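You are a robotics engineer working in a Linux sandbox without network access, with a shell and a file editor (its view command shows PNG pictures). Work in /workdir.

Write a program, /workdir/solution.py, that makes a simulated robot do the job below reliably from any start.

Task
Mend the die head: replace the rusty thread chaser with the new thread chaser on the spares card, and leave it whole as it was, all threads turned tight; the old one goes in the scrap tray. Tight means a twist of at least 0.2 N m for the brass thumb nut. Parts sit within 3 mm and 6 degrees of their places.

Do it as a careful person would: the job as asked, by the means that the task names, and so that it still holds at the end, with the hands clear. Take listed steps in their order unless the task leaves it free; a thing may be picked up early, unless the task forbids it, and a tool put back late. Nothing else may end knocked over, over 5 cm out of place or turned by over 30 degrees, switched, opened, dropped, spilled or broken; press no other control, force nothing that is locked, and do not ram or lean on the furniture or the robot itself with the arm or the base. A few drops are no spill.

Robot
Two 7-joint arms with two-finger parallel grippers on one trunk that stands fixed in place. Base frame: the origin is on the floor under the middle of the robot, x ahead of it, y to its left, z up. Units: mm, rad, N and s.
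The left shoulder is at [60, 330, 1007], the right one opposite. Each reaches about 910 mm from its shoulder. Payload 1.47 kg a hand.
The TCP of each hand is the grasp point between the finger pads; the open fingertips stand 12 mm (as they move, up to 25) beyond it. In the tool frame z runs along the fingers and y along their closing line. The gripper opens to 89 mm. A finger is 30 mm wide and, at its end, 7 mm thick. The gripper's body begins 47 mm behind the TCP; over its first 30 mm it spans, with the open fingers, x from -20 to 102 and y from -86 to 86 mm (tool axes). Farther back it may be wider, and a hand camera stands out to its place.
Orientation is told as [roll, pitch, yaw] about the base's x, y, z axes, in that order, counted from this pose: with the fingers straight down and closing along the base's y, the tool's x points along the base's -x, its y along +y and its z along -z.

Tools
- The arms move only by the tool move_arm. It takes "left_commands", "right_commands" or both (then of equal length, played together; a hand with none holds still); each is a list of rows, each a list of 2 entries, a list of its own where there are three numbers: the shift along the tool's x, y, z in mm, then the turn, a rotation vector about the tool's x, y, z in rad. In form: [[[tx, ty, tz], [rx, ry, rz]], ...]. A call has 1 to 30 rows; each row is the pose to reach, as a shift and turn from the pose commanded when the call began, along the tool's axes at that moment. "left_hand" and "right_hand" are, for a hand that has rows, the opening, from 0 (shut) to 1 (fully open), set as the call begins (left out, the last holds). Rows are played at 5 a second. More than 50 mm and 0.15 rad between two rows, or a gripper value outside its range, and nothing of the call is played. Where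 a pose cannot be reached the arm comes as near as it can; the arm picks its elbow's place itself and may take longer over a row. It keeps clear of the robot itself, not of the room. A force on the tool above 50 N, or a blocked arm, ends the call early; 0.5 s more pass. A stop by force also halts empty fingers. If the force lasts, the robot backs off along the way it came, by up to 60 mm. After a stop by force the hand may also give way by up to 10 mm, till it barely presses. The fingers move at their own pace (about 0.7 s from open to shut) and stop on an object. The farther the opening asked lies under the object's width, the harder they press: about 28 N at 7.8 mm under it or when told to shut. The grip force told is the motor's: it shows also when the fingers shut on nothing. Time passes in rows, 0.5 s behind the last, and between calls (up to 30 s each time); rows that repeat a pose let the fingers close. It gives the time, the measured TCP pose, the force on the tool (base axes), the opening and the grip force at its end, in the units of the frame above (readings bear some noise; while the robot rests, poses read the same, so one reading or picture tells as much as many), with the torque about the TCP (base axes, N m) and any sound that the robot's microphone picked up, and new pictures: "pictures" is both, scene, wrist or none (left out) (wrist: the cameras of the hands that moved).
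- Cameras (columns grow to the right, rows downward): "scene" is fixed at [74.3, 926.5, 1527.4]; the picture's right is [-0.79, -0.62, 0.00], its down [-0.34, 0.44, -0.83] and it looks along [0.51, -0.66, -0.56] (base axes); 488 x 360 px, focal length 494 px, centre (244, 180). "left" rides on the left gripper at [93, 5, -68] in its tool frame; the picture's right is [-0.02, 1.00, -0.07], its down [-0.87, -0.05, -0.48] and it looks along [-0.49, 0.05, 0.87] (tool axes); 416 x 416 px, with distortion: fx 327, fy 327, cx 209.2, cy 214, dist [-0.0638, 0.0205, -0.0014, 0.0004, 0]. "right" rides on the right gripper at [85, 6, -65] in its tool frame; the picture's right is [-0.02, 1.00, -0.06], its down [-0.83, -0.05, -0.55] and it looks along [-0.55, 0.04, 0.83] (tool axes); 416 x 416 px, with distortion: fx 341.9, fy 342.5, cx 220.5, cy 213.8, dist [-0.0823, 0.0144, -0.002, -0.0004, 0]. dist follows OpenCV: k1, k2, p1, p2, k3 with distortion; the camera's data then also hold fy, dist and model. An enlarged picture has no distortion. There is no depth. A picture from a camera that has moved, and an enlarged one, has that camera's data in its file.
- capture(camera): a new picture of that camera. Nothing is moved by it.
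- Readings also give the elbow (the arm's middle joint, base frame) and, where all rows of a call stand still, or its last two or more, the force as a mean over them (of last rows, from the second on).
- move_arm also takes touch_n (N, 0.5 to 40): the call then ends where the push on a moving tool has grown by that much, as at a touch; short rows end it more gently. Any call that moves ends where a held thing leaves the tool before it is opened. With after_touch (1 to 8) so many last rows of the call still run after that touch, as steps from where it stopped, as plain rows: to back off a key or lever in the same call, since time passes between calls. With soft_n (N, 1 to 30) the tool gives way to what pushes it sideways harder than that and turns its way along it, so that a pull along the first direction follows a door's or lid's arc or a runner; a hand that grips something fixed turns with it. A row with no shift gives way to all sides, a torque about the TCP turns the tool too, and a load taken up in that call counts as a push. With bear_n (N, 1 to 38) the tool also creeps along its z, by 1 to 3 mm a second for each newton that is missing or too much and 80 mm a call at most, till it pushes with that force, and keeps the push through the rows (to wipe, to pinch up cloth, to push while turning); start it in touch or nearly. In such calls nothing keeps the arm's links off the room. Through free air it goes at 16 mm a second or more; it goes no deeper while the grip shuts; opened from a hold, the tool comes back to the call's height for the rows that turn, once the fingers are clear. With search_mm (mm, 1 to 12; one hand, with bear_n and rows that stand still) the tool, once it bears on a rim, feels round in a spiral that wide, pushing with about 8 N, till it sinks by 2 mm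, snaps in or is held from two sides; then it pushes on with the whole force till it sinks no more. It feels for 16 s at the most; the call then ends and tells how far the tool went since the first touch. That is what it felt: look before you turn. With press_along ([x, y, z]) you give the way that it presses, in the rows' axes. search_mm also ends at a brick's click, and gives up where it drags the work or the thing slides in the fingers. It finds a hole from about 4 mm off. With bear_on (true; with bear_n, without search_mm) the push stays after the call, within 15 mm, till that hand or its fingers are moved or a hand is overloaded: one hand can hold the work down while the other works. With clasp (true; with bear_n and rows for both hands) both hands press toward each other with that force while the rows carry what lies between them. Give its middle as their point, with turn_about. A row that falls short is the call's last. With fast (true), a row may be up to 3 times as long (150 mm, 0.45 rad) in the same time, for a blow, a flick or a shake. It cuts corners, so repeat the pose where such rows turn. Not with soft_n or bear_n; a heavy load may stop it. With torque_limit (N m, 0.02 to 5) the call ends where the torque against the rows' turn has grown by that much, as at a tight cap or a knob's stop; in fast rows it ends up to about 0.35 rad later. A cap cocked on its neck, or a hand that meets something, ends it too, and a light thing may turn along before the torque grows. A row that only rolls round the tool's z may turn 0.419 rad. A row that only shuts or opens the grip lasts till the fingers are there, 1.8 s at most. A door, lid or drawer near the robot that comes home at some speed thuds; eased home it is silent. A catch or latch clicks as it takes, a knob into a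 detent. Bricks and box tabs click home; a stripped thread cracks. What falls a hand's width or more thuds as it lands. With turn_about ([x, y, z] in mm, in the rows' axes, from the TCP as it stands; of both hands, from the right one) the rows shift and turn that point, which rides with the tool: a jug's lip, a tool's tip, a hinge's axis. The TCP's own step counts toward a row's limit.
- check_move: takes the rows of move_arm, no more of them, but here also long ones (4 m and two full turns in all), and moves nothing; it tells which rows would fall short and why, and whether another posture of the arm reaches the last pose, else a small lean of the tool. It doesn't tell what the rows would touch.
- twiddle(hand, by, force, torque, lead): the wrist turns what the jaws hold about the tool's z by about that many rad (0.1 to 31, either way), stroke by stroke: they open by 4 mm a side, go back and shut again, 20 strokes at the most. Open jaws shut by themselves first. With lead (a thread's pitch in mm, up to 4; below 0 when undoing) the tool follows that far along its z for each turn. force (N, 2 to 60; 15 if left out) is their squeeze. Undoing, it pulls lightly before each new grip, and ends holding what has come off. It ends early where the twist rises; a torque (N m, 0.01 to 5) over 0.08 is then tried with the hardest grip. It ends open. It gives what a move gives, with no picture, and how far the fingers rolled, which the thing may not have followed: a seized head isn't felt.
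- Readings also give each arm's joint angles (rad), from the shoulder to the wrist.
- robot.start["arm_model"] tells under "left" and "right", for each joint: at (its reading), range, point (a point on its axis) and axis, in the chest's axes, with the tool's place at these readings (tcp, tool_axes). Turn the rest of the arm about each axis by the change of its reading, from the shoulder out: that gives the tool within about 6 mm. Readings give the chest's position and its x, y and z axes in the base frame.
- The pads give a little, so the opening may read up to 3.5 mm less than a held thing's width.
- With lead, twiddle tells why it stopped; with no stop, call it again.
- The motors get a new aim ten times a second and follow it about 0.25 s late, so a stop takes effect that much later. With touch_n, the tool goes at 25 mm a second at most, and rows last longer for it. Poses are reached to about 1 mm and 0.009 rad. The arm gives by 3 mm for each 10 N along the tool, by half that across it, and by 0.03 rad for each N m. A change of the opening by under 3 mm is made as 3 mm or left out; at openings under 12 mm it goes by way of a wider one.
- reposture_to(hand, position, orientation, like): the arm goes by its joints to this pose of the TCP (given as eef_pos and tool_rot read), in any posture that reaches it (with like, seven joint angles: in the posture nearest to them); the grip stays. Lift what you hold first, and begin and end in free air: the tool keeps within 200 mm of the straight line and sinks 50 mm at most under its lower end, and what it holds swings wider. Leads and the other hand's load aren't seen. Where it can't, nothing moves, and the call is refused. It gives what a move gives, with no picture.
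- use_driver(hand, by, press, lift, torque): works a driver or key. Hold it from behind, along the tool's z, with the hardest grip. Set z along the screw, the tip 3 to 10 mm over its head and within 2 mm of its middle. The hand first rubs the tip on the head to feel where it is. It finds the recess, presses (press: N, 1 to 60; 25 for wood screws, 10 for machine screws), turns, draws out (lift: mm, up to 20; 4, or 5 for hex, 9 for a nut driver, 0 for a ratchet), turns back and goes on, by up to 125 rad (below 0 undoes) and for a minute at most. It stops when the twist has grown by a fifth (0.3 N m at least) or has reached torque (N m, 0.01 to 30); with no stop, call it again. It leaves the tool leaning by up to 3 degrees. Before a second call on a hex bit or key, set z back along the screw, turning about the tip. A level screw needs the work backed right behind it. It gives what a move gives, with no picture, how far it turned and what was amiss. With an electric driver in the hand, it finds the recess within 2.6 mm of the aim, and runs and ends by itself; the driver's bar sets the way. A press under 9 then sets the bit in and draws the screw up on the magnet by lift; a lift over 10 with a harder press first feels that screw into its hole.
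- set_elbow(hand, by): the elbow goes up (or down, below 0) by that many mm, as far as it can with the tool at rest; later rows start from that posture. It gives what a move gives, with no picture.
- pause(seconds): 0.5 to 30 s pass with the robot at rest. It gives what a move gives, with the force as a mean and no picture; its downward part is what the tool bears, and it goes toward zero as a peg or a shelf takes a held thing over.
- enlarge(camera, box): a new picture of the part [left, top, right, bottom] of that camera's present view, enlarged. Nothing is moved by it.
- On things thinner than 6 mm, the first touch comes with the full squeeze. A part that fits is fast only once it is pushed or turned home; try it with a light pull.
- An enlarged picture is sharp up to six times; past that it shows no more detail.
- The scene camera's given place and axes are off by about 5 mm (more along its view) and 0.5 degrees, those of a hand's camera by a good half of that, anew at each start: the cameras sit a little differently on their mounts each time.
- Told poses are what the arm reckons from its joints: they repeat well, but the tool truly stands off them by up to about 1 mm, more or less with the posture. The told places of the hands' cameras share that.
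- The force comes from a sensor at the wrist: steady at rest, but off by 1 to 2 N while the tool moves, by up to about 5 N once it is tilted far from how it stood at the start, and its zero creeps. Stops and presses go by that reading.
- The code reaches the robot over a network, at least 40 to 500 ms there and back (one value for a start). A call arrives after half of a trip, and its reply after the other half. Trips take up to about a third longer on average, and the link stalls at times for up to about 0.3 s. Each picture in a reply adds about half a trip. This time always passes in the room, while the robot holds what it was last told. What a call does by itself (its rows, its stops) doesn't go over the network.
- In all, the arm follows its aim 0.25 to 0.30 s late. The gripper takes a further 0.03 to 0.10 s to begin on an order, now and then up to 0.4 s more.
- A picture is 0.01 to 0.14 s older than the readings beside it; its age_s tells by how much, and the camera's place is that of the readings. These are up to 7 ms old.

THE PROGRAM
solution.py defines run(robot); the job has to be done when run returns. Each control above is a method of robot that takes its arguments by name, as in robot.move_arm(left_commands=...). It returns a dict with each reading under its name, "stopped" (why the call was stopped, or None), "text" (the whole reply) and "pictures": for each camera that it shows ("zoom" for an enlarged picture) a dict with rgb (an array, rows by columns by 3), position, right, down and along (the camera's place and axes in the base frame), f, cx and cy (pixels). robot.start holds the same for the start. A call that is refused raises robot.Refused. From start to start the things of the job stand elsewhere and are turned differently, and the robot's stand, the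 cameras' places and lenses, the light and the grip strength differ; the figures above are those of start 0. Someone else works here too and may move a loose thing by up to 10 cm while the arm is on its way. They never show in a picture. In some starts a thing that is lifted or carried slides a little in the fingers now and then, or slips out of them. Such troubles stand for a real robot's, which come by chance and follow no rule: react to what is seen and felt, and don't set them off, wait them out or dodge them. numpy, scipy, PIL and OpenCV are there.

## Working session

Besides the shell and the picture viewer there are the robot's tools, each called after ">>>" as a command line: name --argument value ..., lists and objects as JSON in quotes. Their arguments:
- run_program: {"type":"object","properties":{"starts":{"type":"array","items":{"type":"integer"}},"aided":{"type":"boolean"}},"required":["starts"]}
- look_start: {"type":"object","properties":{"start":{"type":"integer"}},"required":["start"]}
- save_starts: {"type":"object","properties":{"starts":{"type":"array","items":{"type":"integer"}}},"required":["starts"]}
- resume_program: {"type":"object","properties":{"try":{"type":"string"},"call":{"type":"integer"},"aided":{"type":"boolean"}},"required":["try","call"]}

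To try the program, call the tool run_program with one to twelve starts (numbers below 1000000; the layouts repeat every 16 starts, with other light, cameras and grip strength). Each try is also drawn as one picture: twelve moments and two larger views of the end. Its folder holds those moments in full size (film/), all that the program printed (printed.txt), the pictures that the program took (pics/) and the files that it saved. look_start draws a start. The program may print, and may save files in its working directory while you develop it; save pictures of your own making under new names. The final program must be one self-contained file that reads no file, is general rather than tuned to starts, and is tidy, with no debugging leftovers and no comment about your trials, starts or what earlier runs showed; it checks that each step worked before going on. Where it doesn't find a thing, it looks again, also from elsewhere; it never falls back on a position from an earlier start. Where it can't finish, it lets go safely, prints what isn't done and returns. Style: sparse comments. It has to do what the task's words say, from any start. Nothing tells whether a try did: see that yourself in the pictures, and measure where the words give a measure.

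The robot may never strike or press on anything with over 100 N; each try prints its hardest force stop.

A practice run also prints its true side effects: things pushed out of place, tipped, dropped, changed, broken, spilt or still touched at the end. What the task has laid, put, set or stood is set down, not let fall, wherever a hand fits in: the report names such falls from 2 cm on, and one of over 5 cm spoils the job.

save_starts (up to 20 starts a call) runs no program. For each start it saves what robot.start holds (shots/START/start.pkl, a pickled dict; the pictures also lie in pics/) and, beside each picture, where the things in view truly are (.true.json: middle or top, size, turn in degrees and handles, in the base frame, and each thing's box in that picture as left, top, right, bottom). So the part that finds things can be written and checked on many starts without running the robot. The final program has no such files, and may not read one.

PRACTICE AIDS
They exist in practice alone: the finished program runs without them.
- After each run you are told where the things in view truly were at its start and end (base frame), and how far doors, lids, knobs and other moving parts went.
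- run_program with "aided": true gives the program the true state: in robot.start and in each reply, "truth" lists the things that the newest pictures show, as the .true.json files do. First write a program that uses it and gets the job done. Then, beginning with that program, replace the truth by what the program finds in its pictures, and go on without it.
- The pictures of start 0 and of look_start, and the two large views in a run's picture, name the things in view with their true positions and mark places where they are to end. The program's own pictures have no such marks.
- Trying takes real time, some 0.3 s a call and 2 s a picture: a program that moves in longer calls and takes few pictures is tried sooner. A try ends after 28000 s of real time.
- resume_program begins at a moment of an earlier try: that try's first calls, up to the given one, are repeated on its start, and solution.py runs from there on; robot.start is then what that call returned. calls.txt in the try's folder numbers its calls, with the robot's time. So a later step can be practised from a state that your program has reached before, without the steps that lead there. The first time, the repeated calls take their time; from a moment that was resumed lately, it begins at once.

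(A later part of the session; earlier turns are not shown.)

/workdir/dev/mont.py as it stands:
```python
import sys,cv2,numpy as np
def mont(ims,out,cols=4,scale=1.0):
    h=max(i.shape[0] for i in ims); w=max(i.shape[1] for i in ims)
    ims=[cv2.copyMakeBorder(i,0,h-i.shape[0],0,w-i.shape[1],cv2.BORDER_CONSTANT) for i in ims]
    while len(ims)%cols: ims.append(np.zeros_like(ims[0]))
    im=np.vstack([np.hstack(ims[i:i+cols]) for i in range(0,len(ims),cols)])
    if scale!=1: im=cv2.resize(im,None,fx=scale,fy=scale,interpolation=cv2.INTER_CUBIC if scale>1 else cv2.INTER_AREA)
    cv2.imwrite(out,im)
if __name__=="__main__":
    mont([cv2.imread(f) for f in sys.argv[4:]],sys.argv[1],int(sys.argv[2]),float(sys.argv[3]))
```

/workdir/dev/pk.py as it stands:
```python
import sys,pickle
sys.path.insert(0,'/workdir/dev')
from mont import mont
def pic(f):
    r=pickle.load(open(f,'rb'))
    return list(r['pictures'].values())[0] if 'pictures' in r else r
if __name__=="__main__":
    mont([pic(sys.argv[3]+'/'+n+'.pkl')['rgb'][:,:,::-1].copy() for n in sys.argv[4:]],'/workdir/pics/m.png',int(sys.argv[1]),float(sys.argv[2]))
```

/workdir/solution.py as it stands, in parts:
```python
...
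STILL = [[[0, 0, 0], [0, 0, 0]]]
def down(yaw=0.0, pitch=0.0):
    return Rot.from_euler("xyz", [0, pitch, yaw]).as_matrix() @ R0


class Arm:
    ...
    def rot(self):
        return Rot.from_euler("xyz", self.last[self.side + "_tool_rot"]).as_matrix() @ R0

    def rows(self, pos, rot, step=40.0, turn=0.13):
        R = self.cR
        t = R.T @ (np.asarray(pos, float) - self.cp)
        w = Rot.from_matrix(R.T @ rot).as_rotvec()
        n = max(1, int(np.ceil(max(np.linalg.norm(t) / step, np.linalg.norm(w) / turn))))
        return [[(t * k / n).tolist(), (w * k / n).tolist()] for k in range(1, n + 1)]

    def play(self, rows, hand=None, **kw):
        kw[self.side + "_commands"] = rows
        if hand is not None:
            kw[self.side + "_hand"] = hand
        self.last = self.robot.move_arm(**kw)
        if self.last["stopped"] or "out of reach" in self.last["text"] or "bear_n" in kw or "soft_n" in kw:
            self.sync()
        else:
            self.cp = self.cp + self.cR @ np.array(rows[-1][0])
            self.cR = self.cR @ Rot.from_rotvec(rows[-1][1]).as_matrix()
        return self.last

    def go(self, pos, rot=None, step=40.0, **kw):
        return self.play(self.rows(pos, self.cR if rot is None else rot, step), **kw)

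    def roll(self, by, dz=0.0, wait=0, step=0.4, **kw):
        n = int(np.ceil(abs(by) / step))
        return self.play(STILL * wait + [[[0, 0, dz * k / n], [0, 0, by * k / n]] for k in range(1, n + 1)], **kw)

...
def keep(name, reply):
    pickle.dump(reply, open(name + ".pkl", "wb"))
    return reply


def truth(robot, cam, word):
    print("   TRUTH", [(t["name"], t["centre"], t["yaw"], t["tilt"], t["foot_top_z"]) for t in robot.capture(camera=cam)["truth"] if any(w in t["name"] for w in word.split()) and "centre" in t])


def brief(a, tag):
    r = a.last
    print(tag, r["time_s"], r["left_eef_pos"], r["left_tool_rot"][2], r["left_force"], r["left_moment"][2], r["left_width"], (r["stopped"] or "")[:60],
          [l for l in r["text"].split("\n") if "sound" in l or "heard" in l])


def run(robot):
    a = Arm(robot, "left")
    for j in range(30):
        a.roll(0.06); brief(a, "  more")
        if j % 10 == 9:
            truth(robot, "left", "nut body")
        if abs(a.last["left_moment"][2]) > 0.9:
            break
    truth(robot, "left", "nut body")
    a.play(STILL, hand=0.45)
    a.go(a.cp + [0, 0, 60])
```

>>> resume_program --try "011_start0" --call 410 --aided true

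```text
start 0: the program ran to its end; ended at 605 s after 36 calls; force stops 0; side effects: the hand isn't clear of head nut; picture: runs/012_start0/film.png
truly, at the start (base frame, mm): die head body middle [675.0, 87.0, 768.0], turned -113.0 degrees; thread chaser middle [651.0, 77.0, 774.0], turned -158.0 degrees; thread chaser middle [719.0, -46.0, 749.0], turned -174.0 degrees; die head cover middle [676.0, 87.0, 794.0], turned -112.0 degrees; brass thumb nut middle [691.0, 123.0, 805.0], turned 144.0 degrees; brass thumb nut middle [660.0, 51.0, 802.0], turned -113.0 degrees; scrap tray top [601.0, 297.0, 742.0], turned 119.0 degrees; scrap tray middle [601.0, 297.0, 750.0], turned 119.0 degrees; spares card middle [578.0, -103.0, 741.0], turned -126.0 degrees
truly, at the end (base frame, mm): die head body middle [674.0, 86.0, 768.0], turned -114.0 degrees; thread chaser middle [649.0, 77.0, 774.0], turned -159.0 degrees; thread chaser middle [683.0, 62.0, 774.0], turned -69.0 degrees; thread chaser middle [719.0, -46.0, 749.0], turned -174.0 degrees; die head cover middle [674.0, 87.0, 794.0], turned -114.0 degrees; brass thumb nut middle [690.0, 122.0, 801.0], turned -46.0 degrees; brass thumb nut middle [561.0, 61.0, 750.0], turned -165.0 degrees; rusty thread chaser middle [601.0, 297.0, 753.0], turned 23.0 degrees; scrap tray top [601.0, 297.0, 742.0], turned 119.0 degrees; leaflet middle [869.0, 104.0, 868.0], turned -89.0 degrees; scrap tray middle [601.0, 297.0, 750.0], turned 119.0 degrees; spares card middle [578.0, -103.0, 741.0], turned -126.0 degrees
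 -0.5] 0.04 27.2  []
  more 585.3 [689.5, 122.9, 827.0] -0.698 [2.5, 0.5, -0.5] 0.04 27.2  []
  more 586.1 [689.4, 122.9, 826.9] -0.75 [3.1, 0.0, -0.6] 0.02 27.2  []
   TRUTH [('die head body', [674.0, 86.0, 768.0], -114.0, 0, [738.0, 799.0]), ('brass thumb nut', [690.0, 122.0, 801.0], -46.0, 0, [789.0, 813.0]), ('brass thumb nut', [561.0, 61.0, 750.0], -165.0, 0, [738.0, 761.0])]
  more 587.1 [689.3, 122.9, 826.9] -0.75 [2.9, 0.2, -0.4] 0.02 27.2  []
  more 588.0 [689.3, 122.8, 826.9] -0.75 [2.8, 0.2, -0.5] 0.03 27.2  []
  more 588.8 [689.3, 122.9, 826.9] -0.75 [2.8, 0.3, -0.4] 0.01 27.2  []
  more 589.6 [689.3, 122.9, 826.9] -0.753 [2.8, 0.3, -0.4] 0.01 27.2  []
  more 590.4 [689.3, 122.9, 826.9] -0.753 [2.8, 0.3, -0.3] 0.01 27.2  []
  more 591.2 [689.3, 122.9, 826.9] -0.753 [2.6, 0.3, -0.4] -0.01 27.2  []
  more 592.0 [689.3, 122.9, 826.9] -0.753 [2.8, 0.3, -0.4] -0.01 27.2  []
  more 592.9 [689.3, 122.9, 826.9] -0.753 [2.6, 0.4, -0.4] -0.01 27.2  []
  more 593.7 [689.3, 122.9, 826.9] -0.753 [2.6, 0.5, -0.4] -0.02 27.2  []
  more 594.6 [689.3, 122.9, 826.9] -0.753 [2.7, 0.4, -0.3] -0.01 27.2  []
   TRUTH [('die head body', [674.0, 86.0, 768.0], -114.0, 0, [738.0, 799.0]), ('brass thumb nut', [690.0, 122.0, 801.0], -46.0, 0, [789.0, 813.0]), ('brass thumb nut', [561.0, 61.0, 750.0], -165.0, 0, [738.0, 761.0])]
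  more 595.6 [689.3, 122.9, 826.9] -0.753 [2.9, 0.5, -0.5] -0.01 27.2  []
  more 596.4 [689.3, 122.9, 826.9] -0.753 [2.9, 0.3, -0.6] -0.01 27.2  []
  more 597.3 [689.3, 122.9, 826.9] -0.753 [2.8, 0.4, -0.4] 0.0 27.2  []
  more 598.1 [689.3, 122.9, 826.9] -0.753 [2.8, 0.5, -0.2] 0.0 27.2  []
  more 598.9 [689.3, 122.9, 826.9] -0.753 [2.6, 0.3, -0.4] 0.0 27.2  []
  more 599.8 [689.3, 122.9, 826.9] -0.753 [2.9, 0.4, -0.5] -0.01 27.2  []
  more 600.6 [689.3, 122.9, 826.9] -0.753 [2.9, 0.5, -0.4] -0.01 27.2  []
  more 601.4 [689.3, 122.9, 826.9] -0.753 [2.8, 0.5, -0.3] -0.01 27.2  []
  more 602.2 [689.3, 122.9, 826.9] -0.753 [2.8, 0.4, -0.5] 0.0 27.2  []
  more 603.0 [689.3, 122.9, 826.9] -0.753 [2.8, 0.4, -0.5] 0.0 27.2  []
   TRUTH [('die head body', [674.0, 86.0, 768.0], -114.0, 0, [738.0, 799.0]), ('brass thumb nut', [690.0, 122.0, 801.0], -46.0, 0, [789.0, 813.0]), ('brass thumb nut', [561.0, 61.0, 750.0], -165.0, 0, [738.0, 761.0])]
   TRUTH [('die head body', [674.0, 86.0, 768.0], -114.0, 0, [738.0, 799.0]), ('brass thumb nut', [690.0, 122.0, 801.0], -46.0, 0, [789.0, 813.0]), ('brass thumb nut', [561.0, 61.0, 750.0], -165.0, 0, [738.0, 761.0])]
```

```bash
cd /workdir && head -10 runs/012_start0/printed.txt; tail -3 runs/012_start0/calls.txt; python3 - <<'EOF'
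s=open('/workdir/solution.py').read()
s=s[:s.index('def run(robot)')]+'''def run(robot):
    a = Arm(robot, "left")
    a.go([640, 122, 850], down(0, -0.6), hand=1.0)
    a.go([650, 122, 815], down(0, -0.6), hand=1.0) if False else None
    keep("s0", robot.capture(camera="left"))
    keep("s1", robot.enlarge(camera="left", box=[140, 130, 260, 250]))
    a.go([689.7, 122, 850], down(1.8), hand=0.38)
    a.go([689.7, 122, 828.5], step=5)
    a.play(STILL, hand=0.0)
    for j in range(24):
        a.roll(0.1); brief(a, "  more")
        if abs(a.last["left_moment"][2]) > 0.6:
            break
    print(a.last["text"][-400:])
    truth(robot, "left", "nut body")
    a.play(STILL, hand=0.45)
    a.go(a.cp + [0, 0, 60])
'''
open('/workdir/solution.py','w').write(s)
EOF
```

```text
  more 578.7 [689.3, 122.6, 827.1] -0.22 [0.8, -0.2, -0.5] 0.05 27.2  []
  more 579.6 [689.3, 122.7, 827.1] -0.279 [0.3, 0.0, -0.5] 0.03 27.2  []
  more 580.4 [689.4, 122.7, 827.1] -0.34 [0.1, -0.1, -0.5] 0.04 27.2  []
  more 581.2 [689.4, 122.7, 827.1] -0.398 [0.1, 0.2, -0.5] 0.04 27.2  []
  more 582.1 [689.4, 122.8, 827.1] -0.458 [0.0, 0.1, -0.4] 0.02 27.2  []
  more 582.9 [689.4, 122.8, 827.1] -0.518 [-0.2, 0.0, -0.6] 0.05 27.2  []
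  more 583.7 [689.5, 122.9, 827.0] -0.579 [0.0, 0.0, -0.6] 0.04 27.2  []
  more 584.5 [689.5, 122.9, 827.0] -0.639 [2.1, 0.4, -0.5] 0.04 27.2  []
  more 585.3 [689.5, 122.9, 827.0] -0.698 [2.5, 0.5, -0.5] 0.04 27.2  []
  more 586.1 [689.4, 122.9, 826.9] -0.75 [3.1, 0.0, -0.6] 0.02 27.2  []
444 603.3 s capture
445 604.4 s move_arm
446 605.2 s move_arm
```

>>> resume_program --try "012_start0" --call 446 --aided true

```text
start 0: the program ran to its end; ended at 638 s after 33 calls; force stops 0; side effects: none; picture: runs/013_start0/film.png
truly, at the start (base frame, mm): die head body middle [675.0, 87.0, 768.0], turned -113.0 degrees; thread chaser middle [651.0, 77.0, 774.0], turned -158.0 degrees; thread chaser middle [719.0, -46.0, 749.0], turned -174.0 degrees; die head cover middle [676.0, 87.0, 794.0], turned -112.0 degrees; brass thumb nut middle [691.0, 123.0, 805.0], turned 144.0 degrees; brass thumb nut middle [660.0, 51.0, 802.0], turned -113.0 degrees; scrap tray top [601.0, 297.0, 742.0], turned 119.0 degrees; scrap tray middle [601.0, 297.0, 750.0], turned 119.0 degrees; spares card middle [578.0, -103.0, 741.0], turned -126.0 degrees
truly, at the end (base frame, mm): die head body middle [674.0, 86.0, 768.0], turned -114.0 degrees; thread chaser middle [649.0, 77.0, 774.0], turned -159.0 degrees; thread chaser middle [683.0, 62.0, 774.0], turned -69.0 degrees; thread chaser middle [719.0, -46.0, 749.0], turned -174.0 degrees; thread chaser middle [664.0, 111.0, 774.0], turned 110.0 degrees; die head cover middle [674.0, 87.0, 794.0], turned -114.0 degrees; brass thumb nut middle [690.0, 122.0, 801.0], turned 176.0 degrees; brass thumb nut middle [561.0, 61.0, 750.0], turned -165.0 degrees; rusty thread chaser middle [601.0, 297.0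, 753.0], turned 23.0 degrees; scrap tray top [601.0, 297.0, 742.0], turned 119.0 degrees; leaflet middle [869.0, 104.0, 868.0], turned -89.0 degrees; scrap tray middle [601.0, 297.0, 750.0], turned 119.0 degrees; spares card middle [578.0, -103.0, 741.0], turned -126.0 degrees
  more 614.8 [689.8, 121.9, 828.8] 1.698 [0.2, 0.3, -0.4] 0.04 27.2  []
  more 615.7 [689.8, 121.9, 828.8] 1.602 [-0.4, 0.1, -0.2] 0.02 27.2  []
  more 616.5 [689.8, 121.9, 828.8] 1.501 [-0.3, -0.3, -0.6] 0.02 27.2  []
  more 617.3 [689.7, 121.9, 828.8] 1.4 [-0.1, -0.3, 0.0] 0.04 27.2  []
  more 618.1 [689.7, 121.9, 828.7] 1.3 [0.1, -0.6, -0.2] 0.04 27.2  []
  more 619.0 [689.7, 121.9, 828.7] 1.201 [-0.1, -0.1, -0.3] 0.01 27.2  []
  more 619.8 [689.7, 121.9, 828.7] 1.103 [-0.3, -0.3, -0.4] 0.03 27.2  []
  more 620.6 [689.6, 122.0, 828.7] 1.001 [-0.3, -0.4, -0.5] 0.04 27.2  []
  more 621.4 [689.6, 122.0, 828.7] 0.901 [0.1, -0.2, -0.4] 0.03 27.2  []
  more 622.2 [689.6, 122.0, 828.6] 0.803 [0.2, -0.1, -0.4] 0.01 27.2  []
  more 623.8 [689.6, 122.0, 828.6] 0.7 [0.1, -0.4, -0.5] 0.01 27.2  []
  more 624.6 [689.6, 122.0, 828.6] 0.602 [1.9, 0.4, -0.6] 0.03 27.2  []
  more 625.4 [689.5, 122.1, 828.6] 0.499 [3.1, 0.3, -0.5] 0.04 27.2  []
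  more 626.3 [689.5, 122.1, 828.6] 0.4 [3.4, 0.5, -0.5] 0.04 27.2  []
  more 627.1 [689.6, 122.1, 828.5] 0.302 [2.2, 1.5, -0.5] 0.04 27.2  []
  more 627.9 [689.5, 122.2, 828.5] 0.201 [2.7, 0.9, -0.5] 0.04 27.2  []
  more 628.8 [689.6, 122.2, 828.5] 0.105 [1.9, 1.7, -0.5] 0.05 27.2  []
  more 629.6 [689.6, 122.2, 828.5] 0.0 [2.6, 1.2, -0.2] 0.05 27.2  []
  more 630.4 [689.6, 122.3, 828.5] -0.098 [3.6, 0.7, -0.6] 0.04 27.2  []
  more 631.2 [689.6, 122.3, 828.4] -0.199 [3.1, 1.0, -0.4] 0.05 27.2  []
  more 632.0 [689.6, 122.3, 828.4] -0.295 [2.7, 1.1, -0.4] 0.03 27.2  []
  more 632.9 [689.6, 122.3, 828.5] -0.4 [2.6, 1.3, -0.4] 0.04 27.2  []
  more 633.7 [689.6, 122.3, 828.4] -0.499 [3.1, 1.2, -0.6] 0.05 27.2  []
  more 634.5 [689.7, 122.5, 828.6] -0.599 [3.6, 0.9, -0.4] 0.04 27.2  []
.0, -0.003, -0.004]
right_force: [-0.1, -0.2, 0.4]
right_moment: [0.02, 0.0, 0.03]
right_width: 88.7
right_grip_force: 0.0
right_joint angles: [0.976, -0.302, -0.579, 2.204, -0.178, 1.196, -2.655]
right_elbow: [58.1, -383.0, 1300.1]
left joints allow a turn about the tool's z of: [0.0, -5.934]
chest position: [0.1, 0.1, 1007.0]
chest axes: [[1.0, 0.0, -0.0002], [0.0, 1.0, 0.0], [0.0002, 0.0, 1.0]]
   TRUTH [('die head body', [674.0, 86.0, 768.0], -114.0, 0, [738.0, 799.0]), ('brass thumb nut', [690.0, 122.0, 801.0], 176.0, 0, [789.0, 812.0]), ('brass thumb nut', [561.0, 61.0, 750.0], -165.0, 0, [738.0, 761.0])]
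```

```bash
cd /workdir && D=$(ls -d runs/* | tail -1); python3 dev/pk.py 2 1.2 $D s0 s1
```

```text
(no output)
```

View /workdir/pics/m.png

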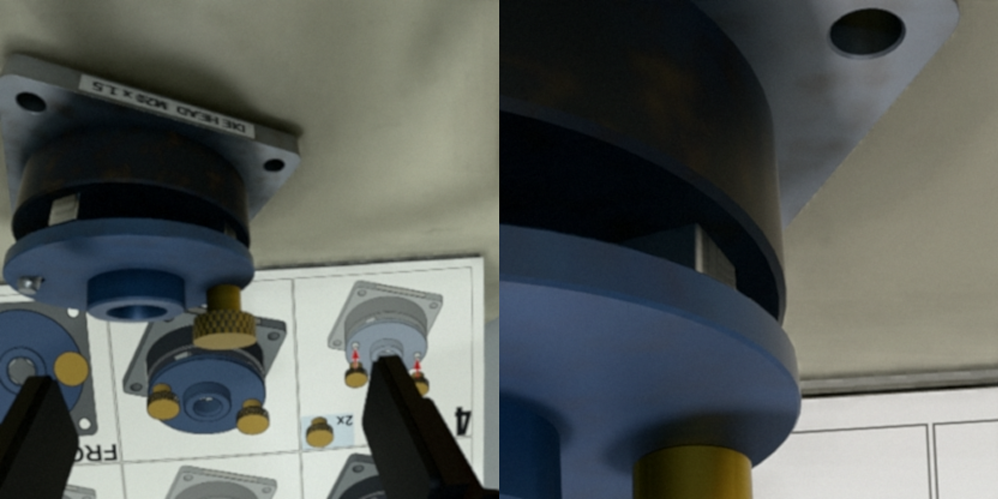

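```bash
cd /workdir && python3 - <<'EOF'
s=open('/workdir/solution.py').read()
s=s[:s.index('def run(robot)')]+'''def run(robot):
    a = Arm(robot, "left")
    a.go([620, 160, 900], down(1.8), hand=0.38)
    a.go([690.6, 123, 860], down(1.8), hand=0.38)
    a.go([690.6, 123, 831], step=5)
    for k in range(8):
        a.play(STILL, hand=0.0)
        a.roll(2.3, dz=0.46, step=0.4, torque_limit=0.15); brief(a, "turn %d" % k)
        if a.last["stopped"]:
            truth(robot, "left", "nut body")
            break
        a.roll(-2.3, wait=1, hand=0.38)
    a.play(STILL, hand=0.38)
    a.go([690.6, 123, 829], down(1.8))
    a.play(STILL, hand=0.0)
    for j in range(20):
        a.roll(0.04); brief(a, "  more")
    print([l for l in a.last["text"].split("\\n") if not l.startswith(("left_", "right_"))])
    truth(robot, "left", "nut body")
    a.play(STILL, hand=0.45)
    a.go(a.cp + [-40, 0, 80])
'''
open('/workdir/solution.py','w').write(s)
EOF
```

```text
(no output)
```

>>> run_program --starts '[0]' --aided true

```text
start 0: the program ran to its end; ended at 54 s after 44 calls; force stops 0; side effects: none; picture: runs/014_start0/film.png
truly, at the start (base frame, mm): die head body middle [675.0, 87.0, 768.0], turned -113.0 degrees; thread chaser middle [651.0, 77.0, 774.0], turned -158.0 degrees; thread chaser middle [719.0, -46.0, 749.0], turned -174.0 degrees; die head cover middle [676.0, 87.0, 794.0], turned -112.0 degrees; brass thumb nut middle [691.0, 123.0, 805.0], turned 144.0 degrees; brass thumb nut middle [660.0, 51.0, 802.0], turned -113.0 degrees; scrap tray top [601.0, 297.0, 742.0], turned 119.0 degrees; scrap tray middle [601.0, 297.0, 750.0], turned 119.0 degrees; spares card middle [578.0, -103.0, 741.0], turned -126.0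 degrees
truly, at the end (base frame, mm): die head body middle [675.0, 87.0, 768.0], turned -113.0 degrees; thread chaser middle [651.0, 77.0, 774.0], turned -158.0 degrees; thread chaser middle [719.0, -46.0, 749.0], turned -174.0 degrees; thread chaser middle [666.0, 111.0, 774.0], turned 112.0 degrees; die head cover middle [676.0, 87.0, 794.0], turned -112.0 degrees; brass thumb nut middle [691.0, 123.0, 802.0], turned -141.0 degrees; brass thumb nut middle [660.0, 51.0, 802.0], turned -112.0 degrees; rusty thread chaser middle [700.0, 97.0, 774.0], turned 22.0 degrees; scrap tray top [601.0, 297.0, 742.0], turned 119.0 degrees; leaflet middle [869.0, 104.0, 868.0], turned -89.0 degrees; scrap tray middle [601.0, 297.0, 750.0], turned 119.0 degrees; spares card middle [578.0, -103.0, 741.0], turned -126.0 degrees
turn 0 9.3 [690.3, 123.4, 830.5] -0.501 [-0.2, -0.4, 0.2] -0.03 27.2  []
turn 1 14.4 [690.4, 123.3, 830.0] -0.504 [-0.4, -0.1, -0.2] -0.02 26.8  []
turn 2 19.4 [690.4, 123.2, 829.3] -0.503 [0.0, -0.4, -0.1] -0.02 27.2  []
turn 3 24.7 [690.3, 123.2, 828.4] -0.498 [-0.2, -0.3, 0.0] 0.04 27.2  []
turn 4 29.8 [689.8, 123.1, 828.0] 0.259 [-0.7, 0.3, -0.2] -0.09 27.2 stopped in row 5 (left hand): the torque grew by the amount  []
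   TRUTH [('die head body', [675.0, 87.0, 768.0], -113.0, 0, [738.0, 799.0]), ('brass thumb nut', [691.0, 123.0, 802.0], -111.0, 0, [791.0, 814.0]), ('brass thumb nut', [660.0, 51.0, 802.0], -112.0, 0, [791.0, 814.0])]
  more 35.8 [690.6, 122.8, 828.9] 1.77 [-1.7, 0.5, 0.8] 0.11 27.2  []
  more 36.7 [690.6, 122.8, 828.9] 1.726 [0.9, -0.5, -0.2] 0.22 27.2  []
  more 37.5 [690.6, 122.8, 828.9] 1.684 [-1.1, 0.1, 0.0] 0.15 27.2  []
  more 38.3 [690.5, 122.8, 828.9] 1.648 [0.7, -0.8, -0.2] 0.24 27.2  []
  more 39.1 [690.5, 122.8, 828.8] 1.611 [-0.8, 0.1, 0.0] 0.18 27.2  []
  more 39.9 [690.5, 122.8, 828.8] 1.566 [0.0, -0.2, 0.1] 0.24 27.2  []
  more 40.7 [690.5, 122.8, 828.8] 1.527 [-0.2, 0.2, 0.5] 0.21 27.2  []
  more 41.5 [690.5, 122.9, 828.8] 1.487 [-0.2, 0.2, -0.2] 0.19 27.2  []
  more 42.4 [690.4, 122.9, 828.8] 1.451 [0.0, 0.0, 0.1] 0.23 27.2  []
  more 43.2 [690.4, 122.9, 828.8] 1.409 [0.2, -0.1, 0.1] 0.2 27.2  []
  more 44.0 [690.5, 123.1, 828.8] 1.37 [-0.2, 0.0, 0.2] 0.2 26.8  []
  more 44.8 [690.5, 123.3, 828.7] 1.332 [0.0, 0.0, -0.1] 0.27 26.8  []
  more 45.7 [690.5, 123.4, 828.9] 1.293 [-0.7, 0.3, 0.3] 0.28 26.8  []
  more 46.6 [690.5, 123.4, 828.9] 1.25 [-0.3, 0.0, 0.0] 0.3 26.8  []
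  more 47.4 [690.5, 123.4, 828.9] 1.213 [-0.6, -0.1, 0.0] 0.33 26.8  []
  more 48.2 [690.5, 123.4, 828.9] 1.171 [-0.1, -0.4, 0.0] 0.28 26.8  []
  more 49.0 [690.5, 123.4, 828.9] 1.131 [-0.3, -0.3, 0.0] 0.32 27.2  []
  more 49.9 [690.5, 123.4, 828.9] 1.093 [-0.2, -0.1, -0.1] 0.32 27.2  []
  more 50.7 [690.6, 123.4, 828.9] 1.054 [-0.8, 0.5, 1.1] 0.29 27.2  []
  more 51.5 [690.6, 123.5, 828.8] 1.014 [-0.2, -0.1, -0.3] 0.42 27.2  []
['time_s: 51.5', "left joints allow a turn about the tool's z of: [1.745, -4.538]", 'chest position: [-0.1, 0.1, 1007.0]', 'chest axes: [[1.0, 0.0, 0.0], [0.0, 1.0, 0.0], [0.0, 0.0, 1.0]]']
   TRUTH [('die head body', [675.0, 87.0, 768.0], -113.0, 0, [738.0, 799.0]), ('brass thumb nut', [691.0, 123.0, 802.0], -141.0, 0, [791.0, 814.0]), ('brass thumb nut', [660.0, 51.0, 802.0], -112.0, 0, [791.0, 814.0])]
```

```bash
cd /workdir && D=$(ls -d runs/* | tail -1); head -9 $D/printed.txt
```

```text
turn 0 9.3 [690.3, 123.4, 830.5] -0.501 [-0.2, -0.4, 0.2] -0.03 27.2  []
turn 1 14.4 [690.4, 123.3, 830.0] -0.504 [-0.4, -0.1, -0.2] -0.02 26.8  []
turn 2 19.4 [690.4, 123.2, 829.3] -0.503 [0.0, -0.4, -0.1] -0.02 27.2  []
turn 3 24.7 [690.3, 123.2, 828.4] -0.498 [-0.2, -0.3, 0.0] 0.04 27.2  []
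turn 4 29.8 [689.8, 123.1, 828.0] 0.259 [-0.7, 0.3, -0.2] -0.09 27.2 stopped in row 5 (left hand): the torque grew by the amount  []
   TRUTH [('die head body', [675.0, 87.0, 768.0], -113.0, 0, [738.0, 799.0]), ('brass thumb nut', [691.0, 123.0, 802.0], -111.0, 0, [791.0, 814.0]), ('brass thumb nut', [660.0, 51.0, 802.0], -112.0, 0, [791.0, 814.0])]
  more 35.8 [690.6, 122.8, 828.9] 1.77 [-1.7, 0.5, 0.8] 0.11 27.2  []
  more 36.7 [690.6, 122.8, 828.9] 1.726 [0.9, -0.5, -0.2] 0.22 27.2  []
  more 37.5 [690.6, 122.8, 828.9] 1.684 [-1.1, 0.1, 0.0] 0.15 27.2  []
```

```bash
cd /workdir && python3 - <<'EOF'
s=open('/workdir/solution.py').read()
s=s[:s.index('def run(robot)')]+'''def extra(a):
    e = [l[:80] for l in a.last["text"].split("\\n") if not l.startswith(("left", "right", "chest", "time"))]
    if e: print("     ", e)
def nut(robot):
    print("      nut", [(t["yaw"], t["foot_top_z"]) for t in robot.capture(camera="left")["truth"] if "nut" in t["name"] or "body" in t["name"]])
def run(robot):
    a = Arm(robot, "left")
    a.play(STILL, hand=0.38)
    a.go([690.6, 123, 829], down(1.8))
    a.play(STILL, hand=0.0)
    a.roll(-0.5); nut(robot)
    for lim in (0.08, 0.15, 0.2, 0.25, 0.3, 0.4, 0.5, 0.6, 0.8, 1.0, 1.5):
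        a.play(STILL, hand=0.38)
        a.go([690.6, 123, 829], down(1.8))
        a.play(STILL * 2, hand=0.0)
        a.roll(0.9, step=0.031, torque_limit=lim); brief(a, "lim %.2f" % lim); extra(a); nut(robot)
    a.play(STILL, hand=0.45)
    a.go(a.cp + [-40, 0, 80])
'''
open('/workdir/solution.py','w').write(s)
EOF
sed -n 15,20p runs/014_start0/calls.txt
```

```text
15 27.0 s move_arm
16 28.0 s move_arm
17 29.8 s move_arm
18 29.9 s capture
19 31.0 s move_arm
20 34.0 s move_arm
```

>>> resume_program --try "014_start0" --call 17 --aided true

```text
start 0: the program ran to its end; ended at 152 s after 62 calls; force stops 0; side effects: none; picture: runs/015_start0/film.png
truly, at the start (base frame, mm): die head body middle [675.0, 87.0, 768.0], turned -113.0 degrees; thread chaser middle [651.0, 77.0, 774.0], turned -158.0 degrees; thread chaser middle [719.0, -46.0, 749.0], turned -174.0 degrees; die head cover middle [676.0, 87.0, 794.0], turned -112.0 degrees; brass thumb nut middle [691.0, 123.0, 805.0], turned 144.0 degrees; brass thumb nut middle [660.0, 51.0, 802.0], turned -113.0 degrees; scrap tray top [601.0, 297.0, 742.0], turned 119.0 degrees; scrap tray middle [601.0, 297.0, 750.0], turned 119.0 degrees; spares card middle [578.0, -103.0, 741.0], turned -126.0 degrees
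truly, at the end (base frame, mm): die head body middle [675.0, 87.0, 768.0], turned -113.0 degrees; thread chaser middle [651.0, 77.0, 774.0], turned -157.0 degrees; thread chaser middle [719.0, -46.0, 749.0], turned -174.0 degrees; thread chaser middle [665.0, 111.0, 774.0], turned 112.0 degrees; die head cover middle [675.0, 87.0, 794.0], turned -112.0 degrees; brass thumb nut middle [691.0, 123.0, 802.0], turned -157.0 degrees; brass thumb nut middle [660.0, 51.0, 802.0], turned -112.0 degrees; rusty thread chaser middle [699.0, 97.0, 774.0], turned 23.0 degrees; scrap tray top [601.0, 297.0, 742.0], turned 119.0 degrees; leaflet middle [869.0, 104.0, 868.0], turned -89.0 degrees; scrap tray middle [601.0, 297.0, 750.0], turned 119.0 degrees; spares card middle [578.0, -103.0, 741.0], turned -126.0 degrees
t asked; the commanded']
      nut [(-113.0, [738.0, 799.0]), (-84.0, [791.0, 814.0]), (-112.0, [791.0, 814.0])]
lim 0.15 49.8 [690.4, 123.3, 828.7] 1.451 [1.0, -0.7, -0.1] -0.08 27.2 stopped in row 13 (left hand): the torque grew by the amount []
      ['stopped in row 13 (left hand): the torque grew by the amount asked; the commande']
      nut [(-113.0, [738.0, 799.0]), (-104.0, [791.0, 814.0]), (-112.0, [791.0, 814.0])]
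lim 0.20 55.6 [690.5, 122.9, 829.1] 1.7 [0.1, 0.5, 0.3] -0.11 27.2 stopped in row 5 (left hand): the torque grew by the amount  []
      ['stopped in row 5 (left hand): the torque grew by the amount asked; the commanded']
      nut [(-113.0, [738.0, 799.0]), (-110.0, [791.0, 814.0]), (-112.0, [791.0, 814.0])]
lim 0.25 66.4 [690.6, 123.4, 828.9] 1.241 [0.7, 0.0, 0.2] -0.04 26.8 stopped in row 20 (left hand): the torque grew by the amount []
      ['stopped in row 20 (left hand): the torque grew by the amount asked; the commande']
      nut [(-113.0, [738.0, 799.0]), (-131.0, [791.0, 814.0]), (-112.0, [791.0, 814.0])]
lim 0.30 75.5 [690.6, 122.5, 828.9] 1.501 [-0.4, 0.8, 1.0] -0.18 26.8 stopped in row 12 (left hand): the torque grew by the amount []
      ['stopped in row 12 (left hand): the torque grew by the amount asked; the commande']
      nut [(-113.0, [738.0, 799.0]), (-138.0, [791.0, 814.0]), (-112.0, [791.0, 814.0])]
lim 0.40 84.5 [690.7, 122.7, 829.1] 1.421 [-0.3, 0.5, 0.5] -0.18 27.2 stopped in row 15 (left hand): the torque grew by the amount []
      ['stopped in row 15 (left hand): the torque grew by the amount asked; the commande']
      nut [(-113.0, [738.0, 799.0]), (-141.0, [791.0, 814.0]), (-112.0, [791.0, 814.0])]
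lim 0.50 99.0 [690.9, 123.8, 828.6] 0.914 [-0.2, 0.0, 0.1] 0.27 27.2  []
      nut [(-113.0, [738.0, 799.0]), (-148.0, [791.0, 814.0]), (-112.0, [791.0, 814.0])]
lim 0.60 113.4 [690.8, 123.2, 828.9] 0.911 [0.0, -0.8, -0.4] 0.25 26.8  []
      nut [(-113.0, [738.0, 799.0]), (-151.0, [791.0, 814.0]), (-112.0, [791.0, 814.0])]
lim 0.80 126.5 [690.8, 123.6, 828.8] 0.915 [0.5, -0.5, -0.3] 0.22 27.2  []
      nut [(-113.0, [738.0, 799.0]), (-153.0, [791.0, 814.0]), (-112.0, [791.0, 814.0])]
lim 1.00 137.9 [691.1, 123.8, 828.8] 0.911 [-0.3, -0.1, -0.5] 0.17 27.2  []
      nut [(-113.0, [738.0, 799.0]), (-155.0, [791.0, 814.0]), (-112.0, [791.0, 814.0])]
lim 1.50 149.0 [690.6, 123.2, 828.7] 0.913 [-0.7, -0.1, -0.2] 0.24 27.2  []
      nut [(-113.0, [738.0, 799.0]), (-157.0, [791.0, 814.0]), (-112.0, [791.0, 814.0])]
```

```bash
cd /workdir && D=$(ls -d runs/* | tail -1); grep -v "\['stopped" $D/printed.txt | head -7 | cut -c1-140
```

```text
      nut [(-113.0, [738.0, 799.0]), (-83.0, [791.0, 814.0]), (-112.0, [791.0, 814.0])]
lim 0.08 40.9 [690.5, 123.3, 828.8] 1.778 [0.0, -0.3, 0.1] -0.05 27.2 stopped in row 3 (left hand): the torque grew by the amount  []
      nut [(-113.0, [738.0, 799.0]), (-84.0, [791.0, 814.0]), (-112.0, [791.0, 814.0])]
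lim 0.15 49.8 [690.4, 123.3, 828.7] 1.451 [1.0, -0.7, -0.1] -0.08 27.2 stopped in row 13 (left hand): the torque grew by the amount []
      nut [(-113.0, [738.0, 799.0]), (-104.0, [791.0, 814.0]), (-112.0, [791.0, 814.0])]
lim 0.20 55.6 [690.5, 122.9, 829.1] 1.7 [0.1, 0.5, 0.3] -0.11 27.2 stopped in row 5 (left hand): the torque grew by the amount  []
      nut [(-113.0, [738.0, 799.0]), (-110.0, [791.0, 814.0]), (-112.0, [791.0, 814.0])]
```

```bash
cd /workdir && python3 -c "
import pickle
for i in (4,6,8,15,7):
    s=pickle.load(open(f'shots/{i}/start.pkl','rb')); print(i,s['left_joint angles'],s['right_joint angles'])
"
cat > dev/p1_arm.py <<'EOF'
"""Mends the die head: nuts and cover off, rusty chaser out, new chaser in, cover and nuts on."""
import cv2
import numpy as np
from scipy import ndimage
from scipy.spatial.transform import Rotation

UP = np.array([0.0, 0.0, 1.0])
FINGERS_DOWN = np.diag([-1.0, 1.0, -1.0])
STILL = [[[0, 0, 0], [0, 0, 0]]]
FULL_OPENING = 88.9


class Trouble(Exception):
    """A step did not work."""


class Slipped(Trouble):
    """What the hand held has left it."""


# ---------------------------------------------------------------- geometry

def pose(position=(0, 0, 0), rotation=np.eye(3)):
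    T = np.eye(4)
    T[:3, :3], T[:3, 3] = rotation, position
    return T


def turn(x=0.0, y=0.0, z=0.0):
    return cv2.Rodrigues(np.array([x, y, z], float))[0]


def upright(x, y, z, yaw=0.0):
    return pose((x, y, z), turn(z=yaw))


def shifted(T, by):
    return pose(T[:3, 3] + by, T[:3, :3])


def apply(T, points):
    return np.asarray(points, float) @ T[:3, :3].T + T[:3, 3]


def inverse(T):
    return pose(-T[:3, :3].T @ T[:3, 3], T[:3, :3].T)


def wrap(angle):
    return (angle + np.pi) % (2 * np.pi) - np.pi


def heading(T):
    return np.arctan2(T[1, 0], T[0, 0])


def rotvec(R):
    return Rotation.from_matrix(R).as_rotvec()


def length(v):
    return np.linalg.norm(v, axis=-1)


def hand_axes(yaw, lean=0.0):
    """Fingers down, leaning about the closing line toward the camera's side."""
    return turn(z=yaw) @ turn(y=-lean) @ FINGERS_DOWN


def tip_reach(opening):
    """How far the fingertips stand beyond the TCP."""
    return np.sqrt(55.0 ** 2 - (opening / 2 - 9.0) ** 2) - 30.0


# ---------------------------------------------------------------- arms

class Arm:
    POSTURES = {"left": [1.55, -0.8, -1.0, 2.05, -0.65, 1.55, -2.4], "right": [0.75, -0.15, -0.25, 1.95, 0, 1.35, -2.4]}

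    def __init__(self, robot, side):
        self.robot, self.side = robot, side
        self.sign = 1 if side == "left" else -1
        self.shoulder = np.array([60.0, 330.0 * self.sign, 1007.0])
        self.rest = pose((420, 290 * self.sign, 1000), hand_axes(0.3 * self.sign))
        self.reply = robot.start
        self.aim = self.pose
        self.mount = np.eye(4)

    def reading(self, name):
        return np.array(self.reply[f"{self.side}_{name}"], float)

    @property
    def pose(self):
        R = Rotation.from_euler("xyz", self.reading("tool_rot")).as_matrix()
        return pose(self.reading("eef_pos"), R @ FINGERS_DOWN)

    @property
    def opening(self):
        return float(self.reading("width"))

    def split(self, T):
        """The tool's tilt and its yaw, counted so that the wrist never has to pass its stop."""
        axis = np.cross(-UP, T[:3, 2])
        tilt = axis / max(length(axis), 1e-9) * np.arctan2(length(axis), -T[2, 2])
        yaw = heading(turn(*tilt).T @ T[:3, :3] @ FINGERS_DOWN)
        return tilt, self.sign * ((self.sign * yaw + 1.25) % (2 * np.pi) - 1.25)

    def spare_reach(self, T):
        """Millimetres of arm left at this pose; below zero it is out of reach."""
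        hub = T[:3, 3] - 247 * T[:3, 2]
        home = T[:3, :3].T @ (self.shoulder - hub)
        roll = (self.sign * np.arctan2(home[1], home[0]) + 0.2) % (2 * np.pi) - 0.2
        if roll > 4.6:
            return -100.0
        link = self.sign * max(roll, 0.15)
        wrist = hub + T[:3, :3] @ [76 * np.cos(link), 76 * np.sin(link), 0]
        return 641 - length(wrist - self.shoulder)

    def line(self, start, end, step=40.0):
        (tilt0, yaw0), (tilt1, yaw1) = self.split(start), self.split(end)
        shift = end[:3, 3] - start[:3, 3]
        swing = np.hypot(length(tilt1 - tilt0), yaw1 - yaw0)
        count = int(np.ceil(max(length(shift) / step, swing / 0.12, 1)))
        return [pose(start[:3, 3] + k * shift, turn(*(tilt0 + k * (tilt1 - tilt0))) @ hand_axes(yaw0 + k * (yaw1 - yaw0)))
                for k in np.arange(1, count + 1) / count]

    def play(self, rows, opening=None, **options):
        """One call of move_arm; gives the reason if it ended early."""
        options[self.side + "_commands"] = rows
        if opening is not None:
            options[self.side + "_hand"] = float(np.clip(opening / FULL_OPENING, 0, 1))
        self.reply = self.robot.move_arm(**options)
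        self.aim = self.aim @ pose(rows[-1][0], turn(*rows[-1][1]))
        off = inverse(self.aim) @ self.pose
        if self.reply["stopped"] or "bear_n" in options or length(off[:3, 3]) > 6 or length(rotvec(off[:3, :3])) > 0.04:
            self.aim = self.pose
        return self.reply["stopped"]

    def follow(self, path, opening=None, **options):
        for first in range(0, len(path), 30):
            steps = [inverse(self.aim) @ T for T in path[first:first + 30]]
            stop = self.play([[T[:3, 3].tolist(), rotvec(T[:3, :3]).tolist()] for T in steps], opening, **options)
            if stop:
                return stop
        return None

    def go(self, T, step=40.0, opening=None, **options):
        return self.follow(self.line(self.aim, T, step) + [T], opening, **options)

    def get_ready(self):
        joints = self.reading("joint angles")
        if joints[6] > 0:
            self.reply = self.robot.reposture_to(hand=self.side, position=self.rest[:3, 3].tolist(),
                                                 orientation=[0, 0, 0.3 * self.sign], like=self.POSTURES[self.side])
            self.aim = self.pose
        self.go(self.rest)
EOF
cat dev/p1_arm.py > solution.py; cat >> solution.py <<'EOF'

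import pickle
def run(robot):
    L, R = Arm(robot, "left"), Arm(robot, "right")
    out, things = [], {}
    def note(r):
        for t in r.get("truth", []):
            if "centre" in t: things[(t["name"], tuple(t["centre"]))] = t
    note(robot.start)
    def shot(a, tag, at=None, half=None):
        box = [0, 0, 416, 416]
        if at is not None:
            c = robot.start["pictures"][a.side]
            T0 = Arm(robot, a.side).pose
            C = a.pose @ inverse(T0) @ pose(c["position"], np.array([c["right"], c["down"], c["along"]]).T)
            p = apply(inverse(C), at)
            h = min(c["f"] * half / p[2], 208)
            u = np.clip(c["f"] * p[:2] / p[2] + [c["cx"], c["cy"]], h, 416 - h)
            box = [int(u[0] - h), int(u[1] - h), int(u[0] - h) + int(2 * h), int(u[1] - h) + int(2 * h)]
        r = robot.enlarge(camera=a.side, box=box)
        note(r)
        out.append(dict(tag=tag, side=a.side, pic=r["pictures"]["zoom"], T=a.pose, w=a.opening, truth=r.get("truth"), keys=list(r)))
    def go(a, T, **k):
        a.go(T, **k)
        if "out of reach" in a.reply["text"] or a.reply["stopped"]:
            print("SHORT", a.side, np.round(T[:3, 3]), a.split(T), a.spare_reach(T), [l for l in a.reply["text"].split("\n") if "reach" in l or "stopped" in l])
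    L.get_ready(); R.get_ready()
    for a in (L, R):
        for y, w in ((310, 15), (170, 70), (30, 45)):
            go(a, pose((530, y * a.sign, 970), hand_axes(0.0)), opening=w)
            shot(a, "survey")
        go(a, a.rest, opening=60)
    body = [t for t in things.values() if "body" in t["name"]][-1]
    c = np.array(body["centre"]); z0 = body["foot_top_z"][0]
    def view(a, at, yaw, back):
        for lean in np.arange(0, 0.7, 0.05):
            d = at - a.shoulder; az = np.arctan2(d[1], d[0])
            Rm = turn(lean * np.sin(az), -lean * np.cos(az)) @ hand_axes(az + a.sign * yaw)
            T = pose(at - Rm @ [88 - 0.55 * (back + 67), 0, back], Rm)
            if a.spare_reach(T) > 0: return T
    a = L if c[1] > 0 else R
    at = np.array([c[0], c[1], z0 + 50])
    for yaw, w in ((0.0, 80), (1.2, 55), (2.4, 30)):
        go(a, view(a, at, yaw, 85), opening=w); shot(a, "head")
    go(a, a.rest, opening=60)
    ch = [t for t in things.values() if t["name"] == "thread chaser" and t["foot_top_z"][0] < z0 + 10][-1]
    at = np.array(ch["centre"])
    a = L if at[1] > 0 else R
    for yaw in (0.0, 1.5):
        go(a, view(a, at, yaw, 115), opening=80); shot(a, "chaser", at, 45)
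    go(a, a.rest)
    pickle.dump(dict(shots=out, things=list(things.values())), open("data.pkl", "wb"))
    print(out[0]["keys"])
EOF
```

```text
4 [-0.106, 0.087, 0.33, 1.855, -0.031, 1.204, -2.906] [1.154, -0.243, -0.63, 2.061, -0.148, 1.279, -2.562]
6 [0.878, -0.25, -0.408, 2.128, -0.103, 1.246, -2.628] [1.623, -0.541, -1.292, 1.916, -0.527, 1.414, -2.676]
8 [-1.597, -0.318, 0.55, 2.0, 0.166, 1.419, 2.046] [0.496, 0.04, 0.115, 1.899, -0.005, 1.203, -2.529]
15 [-1.243, -0.276, 0.248, 2.063, 0.07, 1.346, 2.119] [0.731, -0.227, -0.058, 2.019, -0.012, 1.347, -2.463]
7 [1.428, -0.602, -0.792, 2.014, -0.415, 1.576, -2.412] [-0.824, 0.529, 1.262, 1.681, -0.518, 1.321, -2.609]
```

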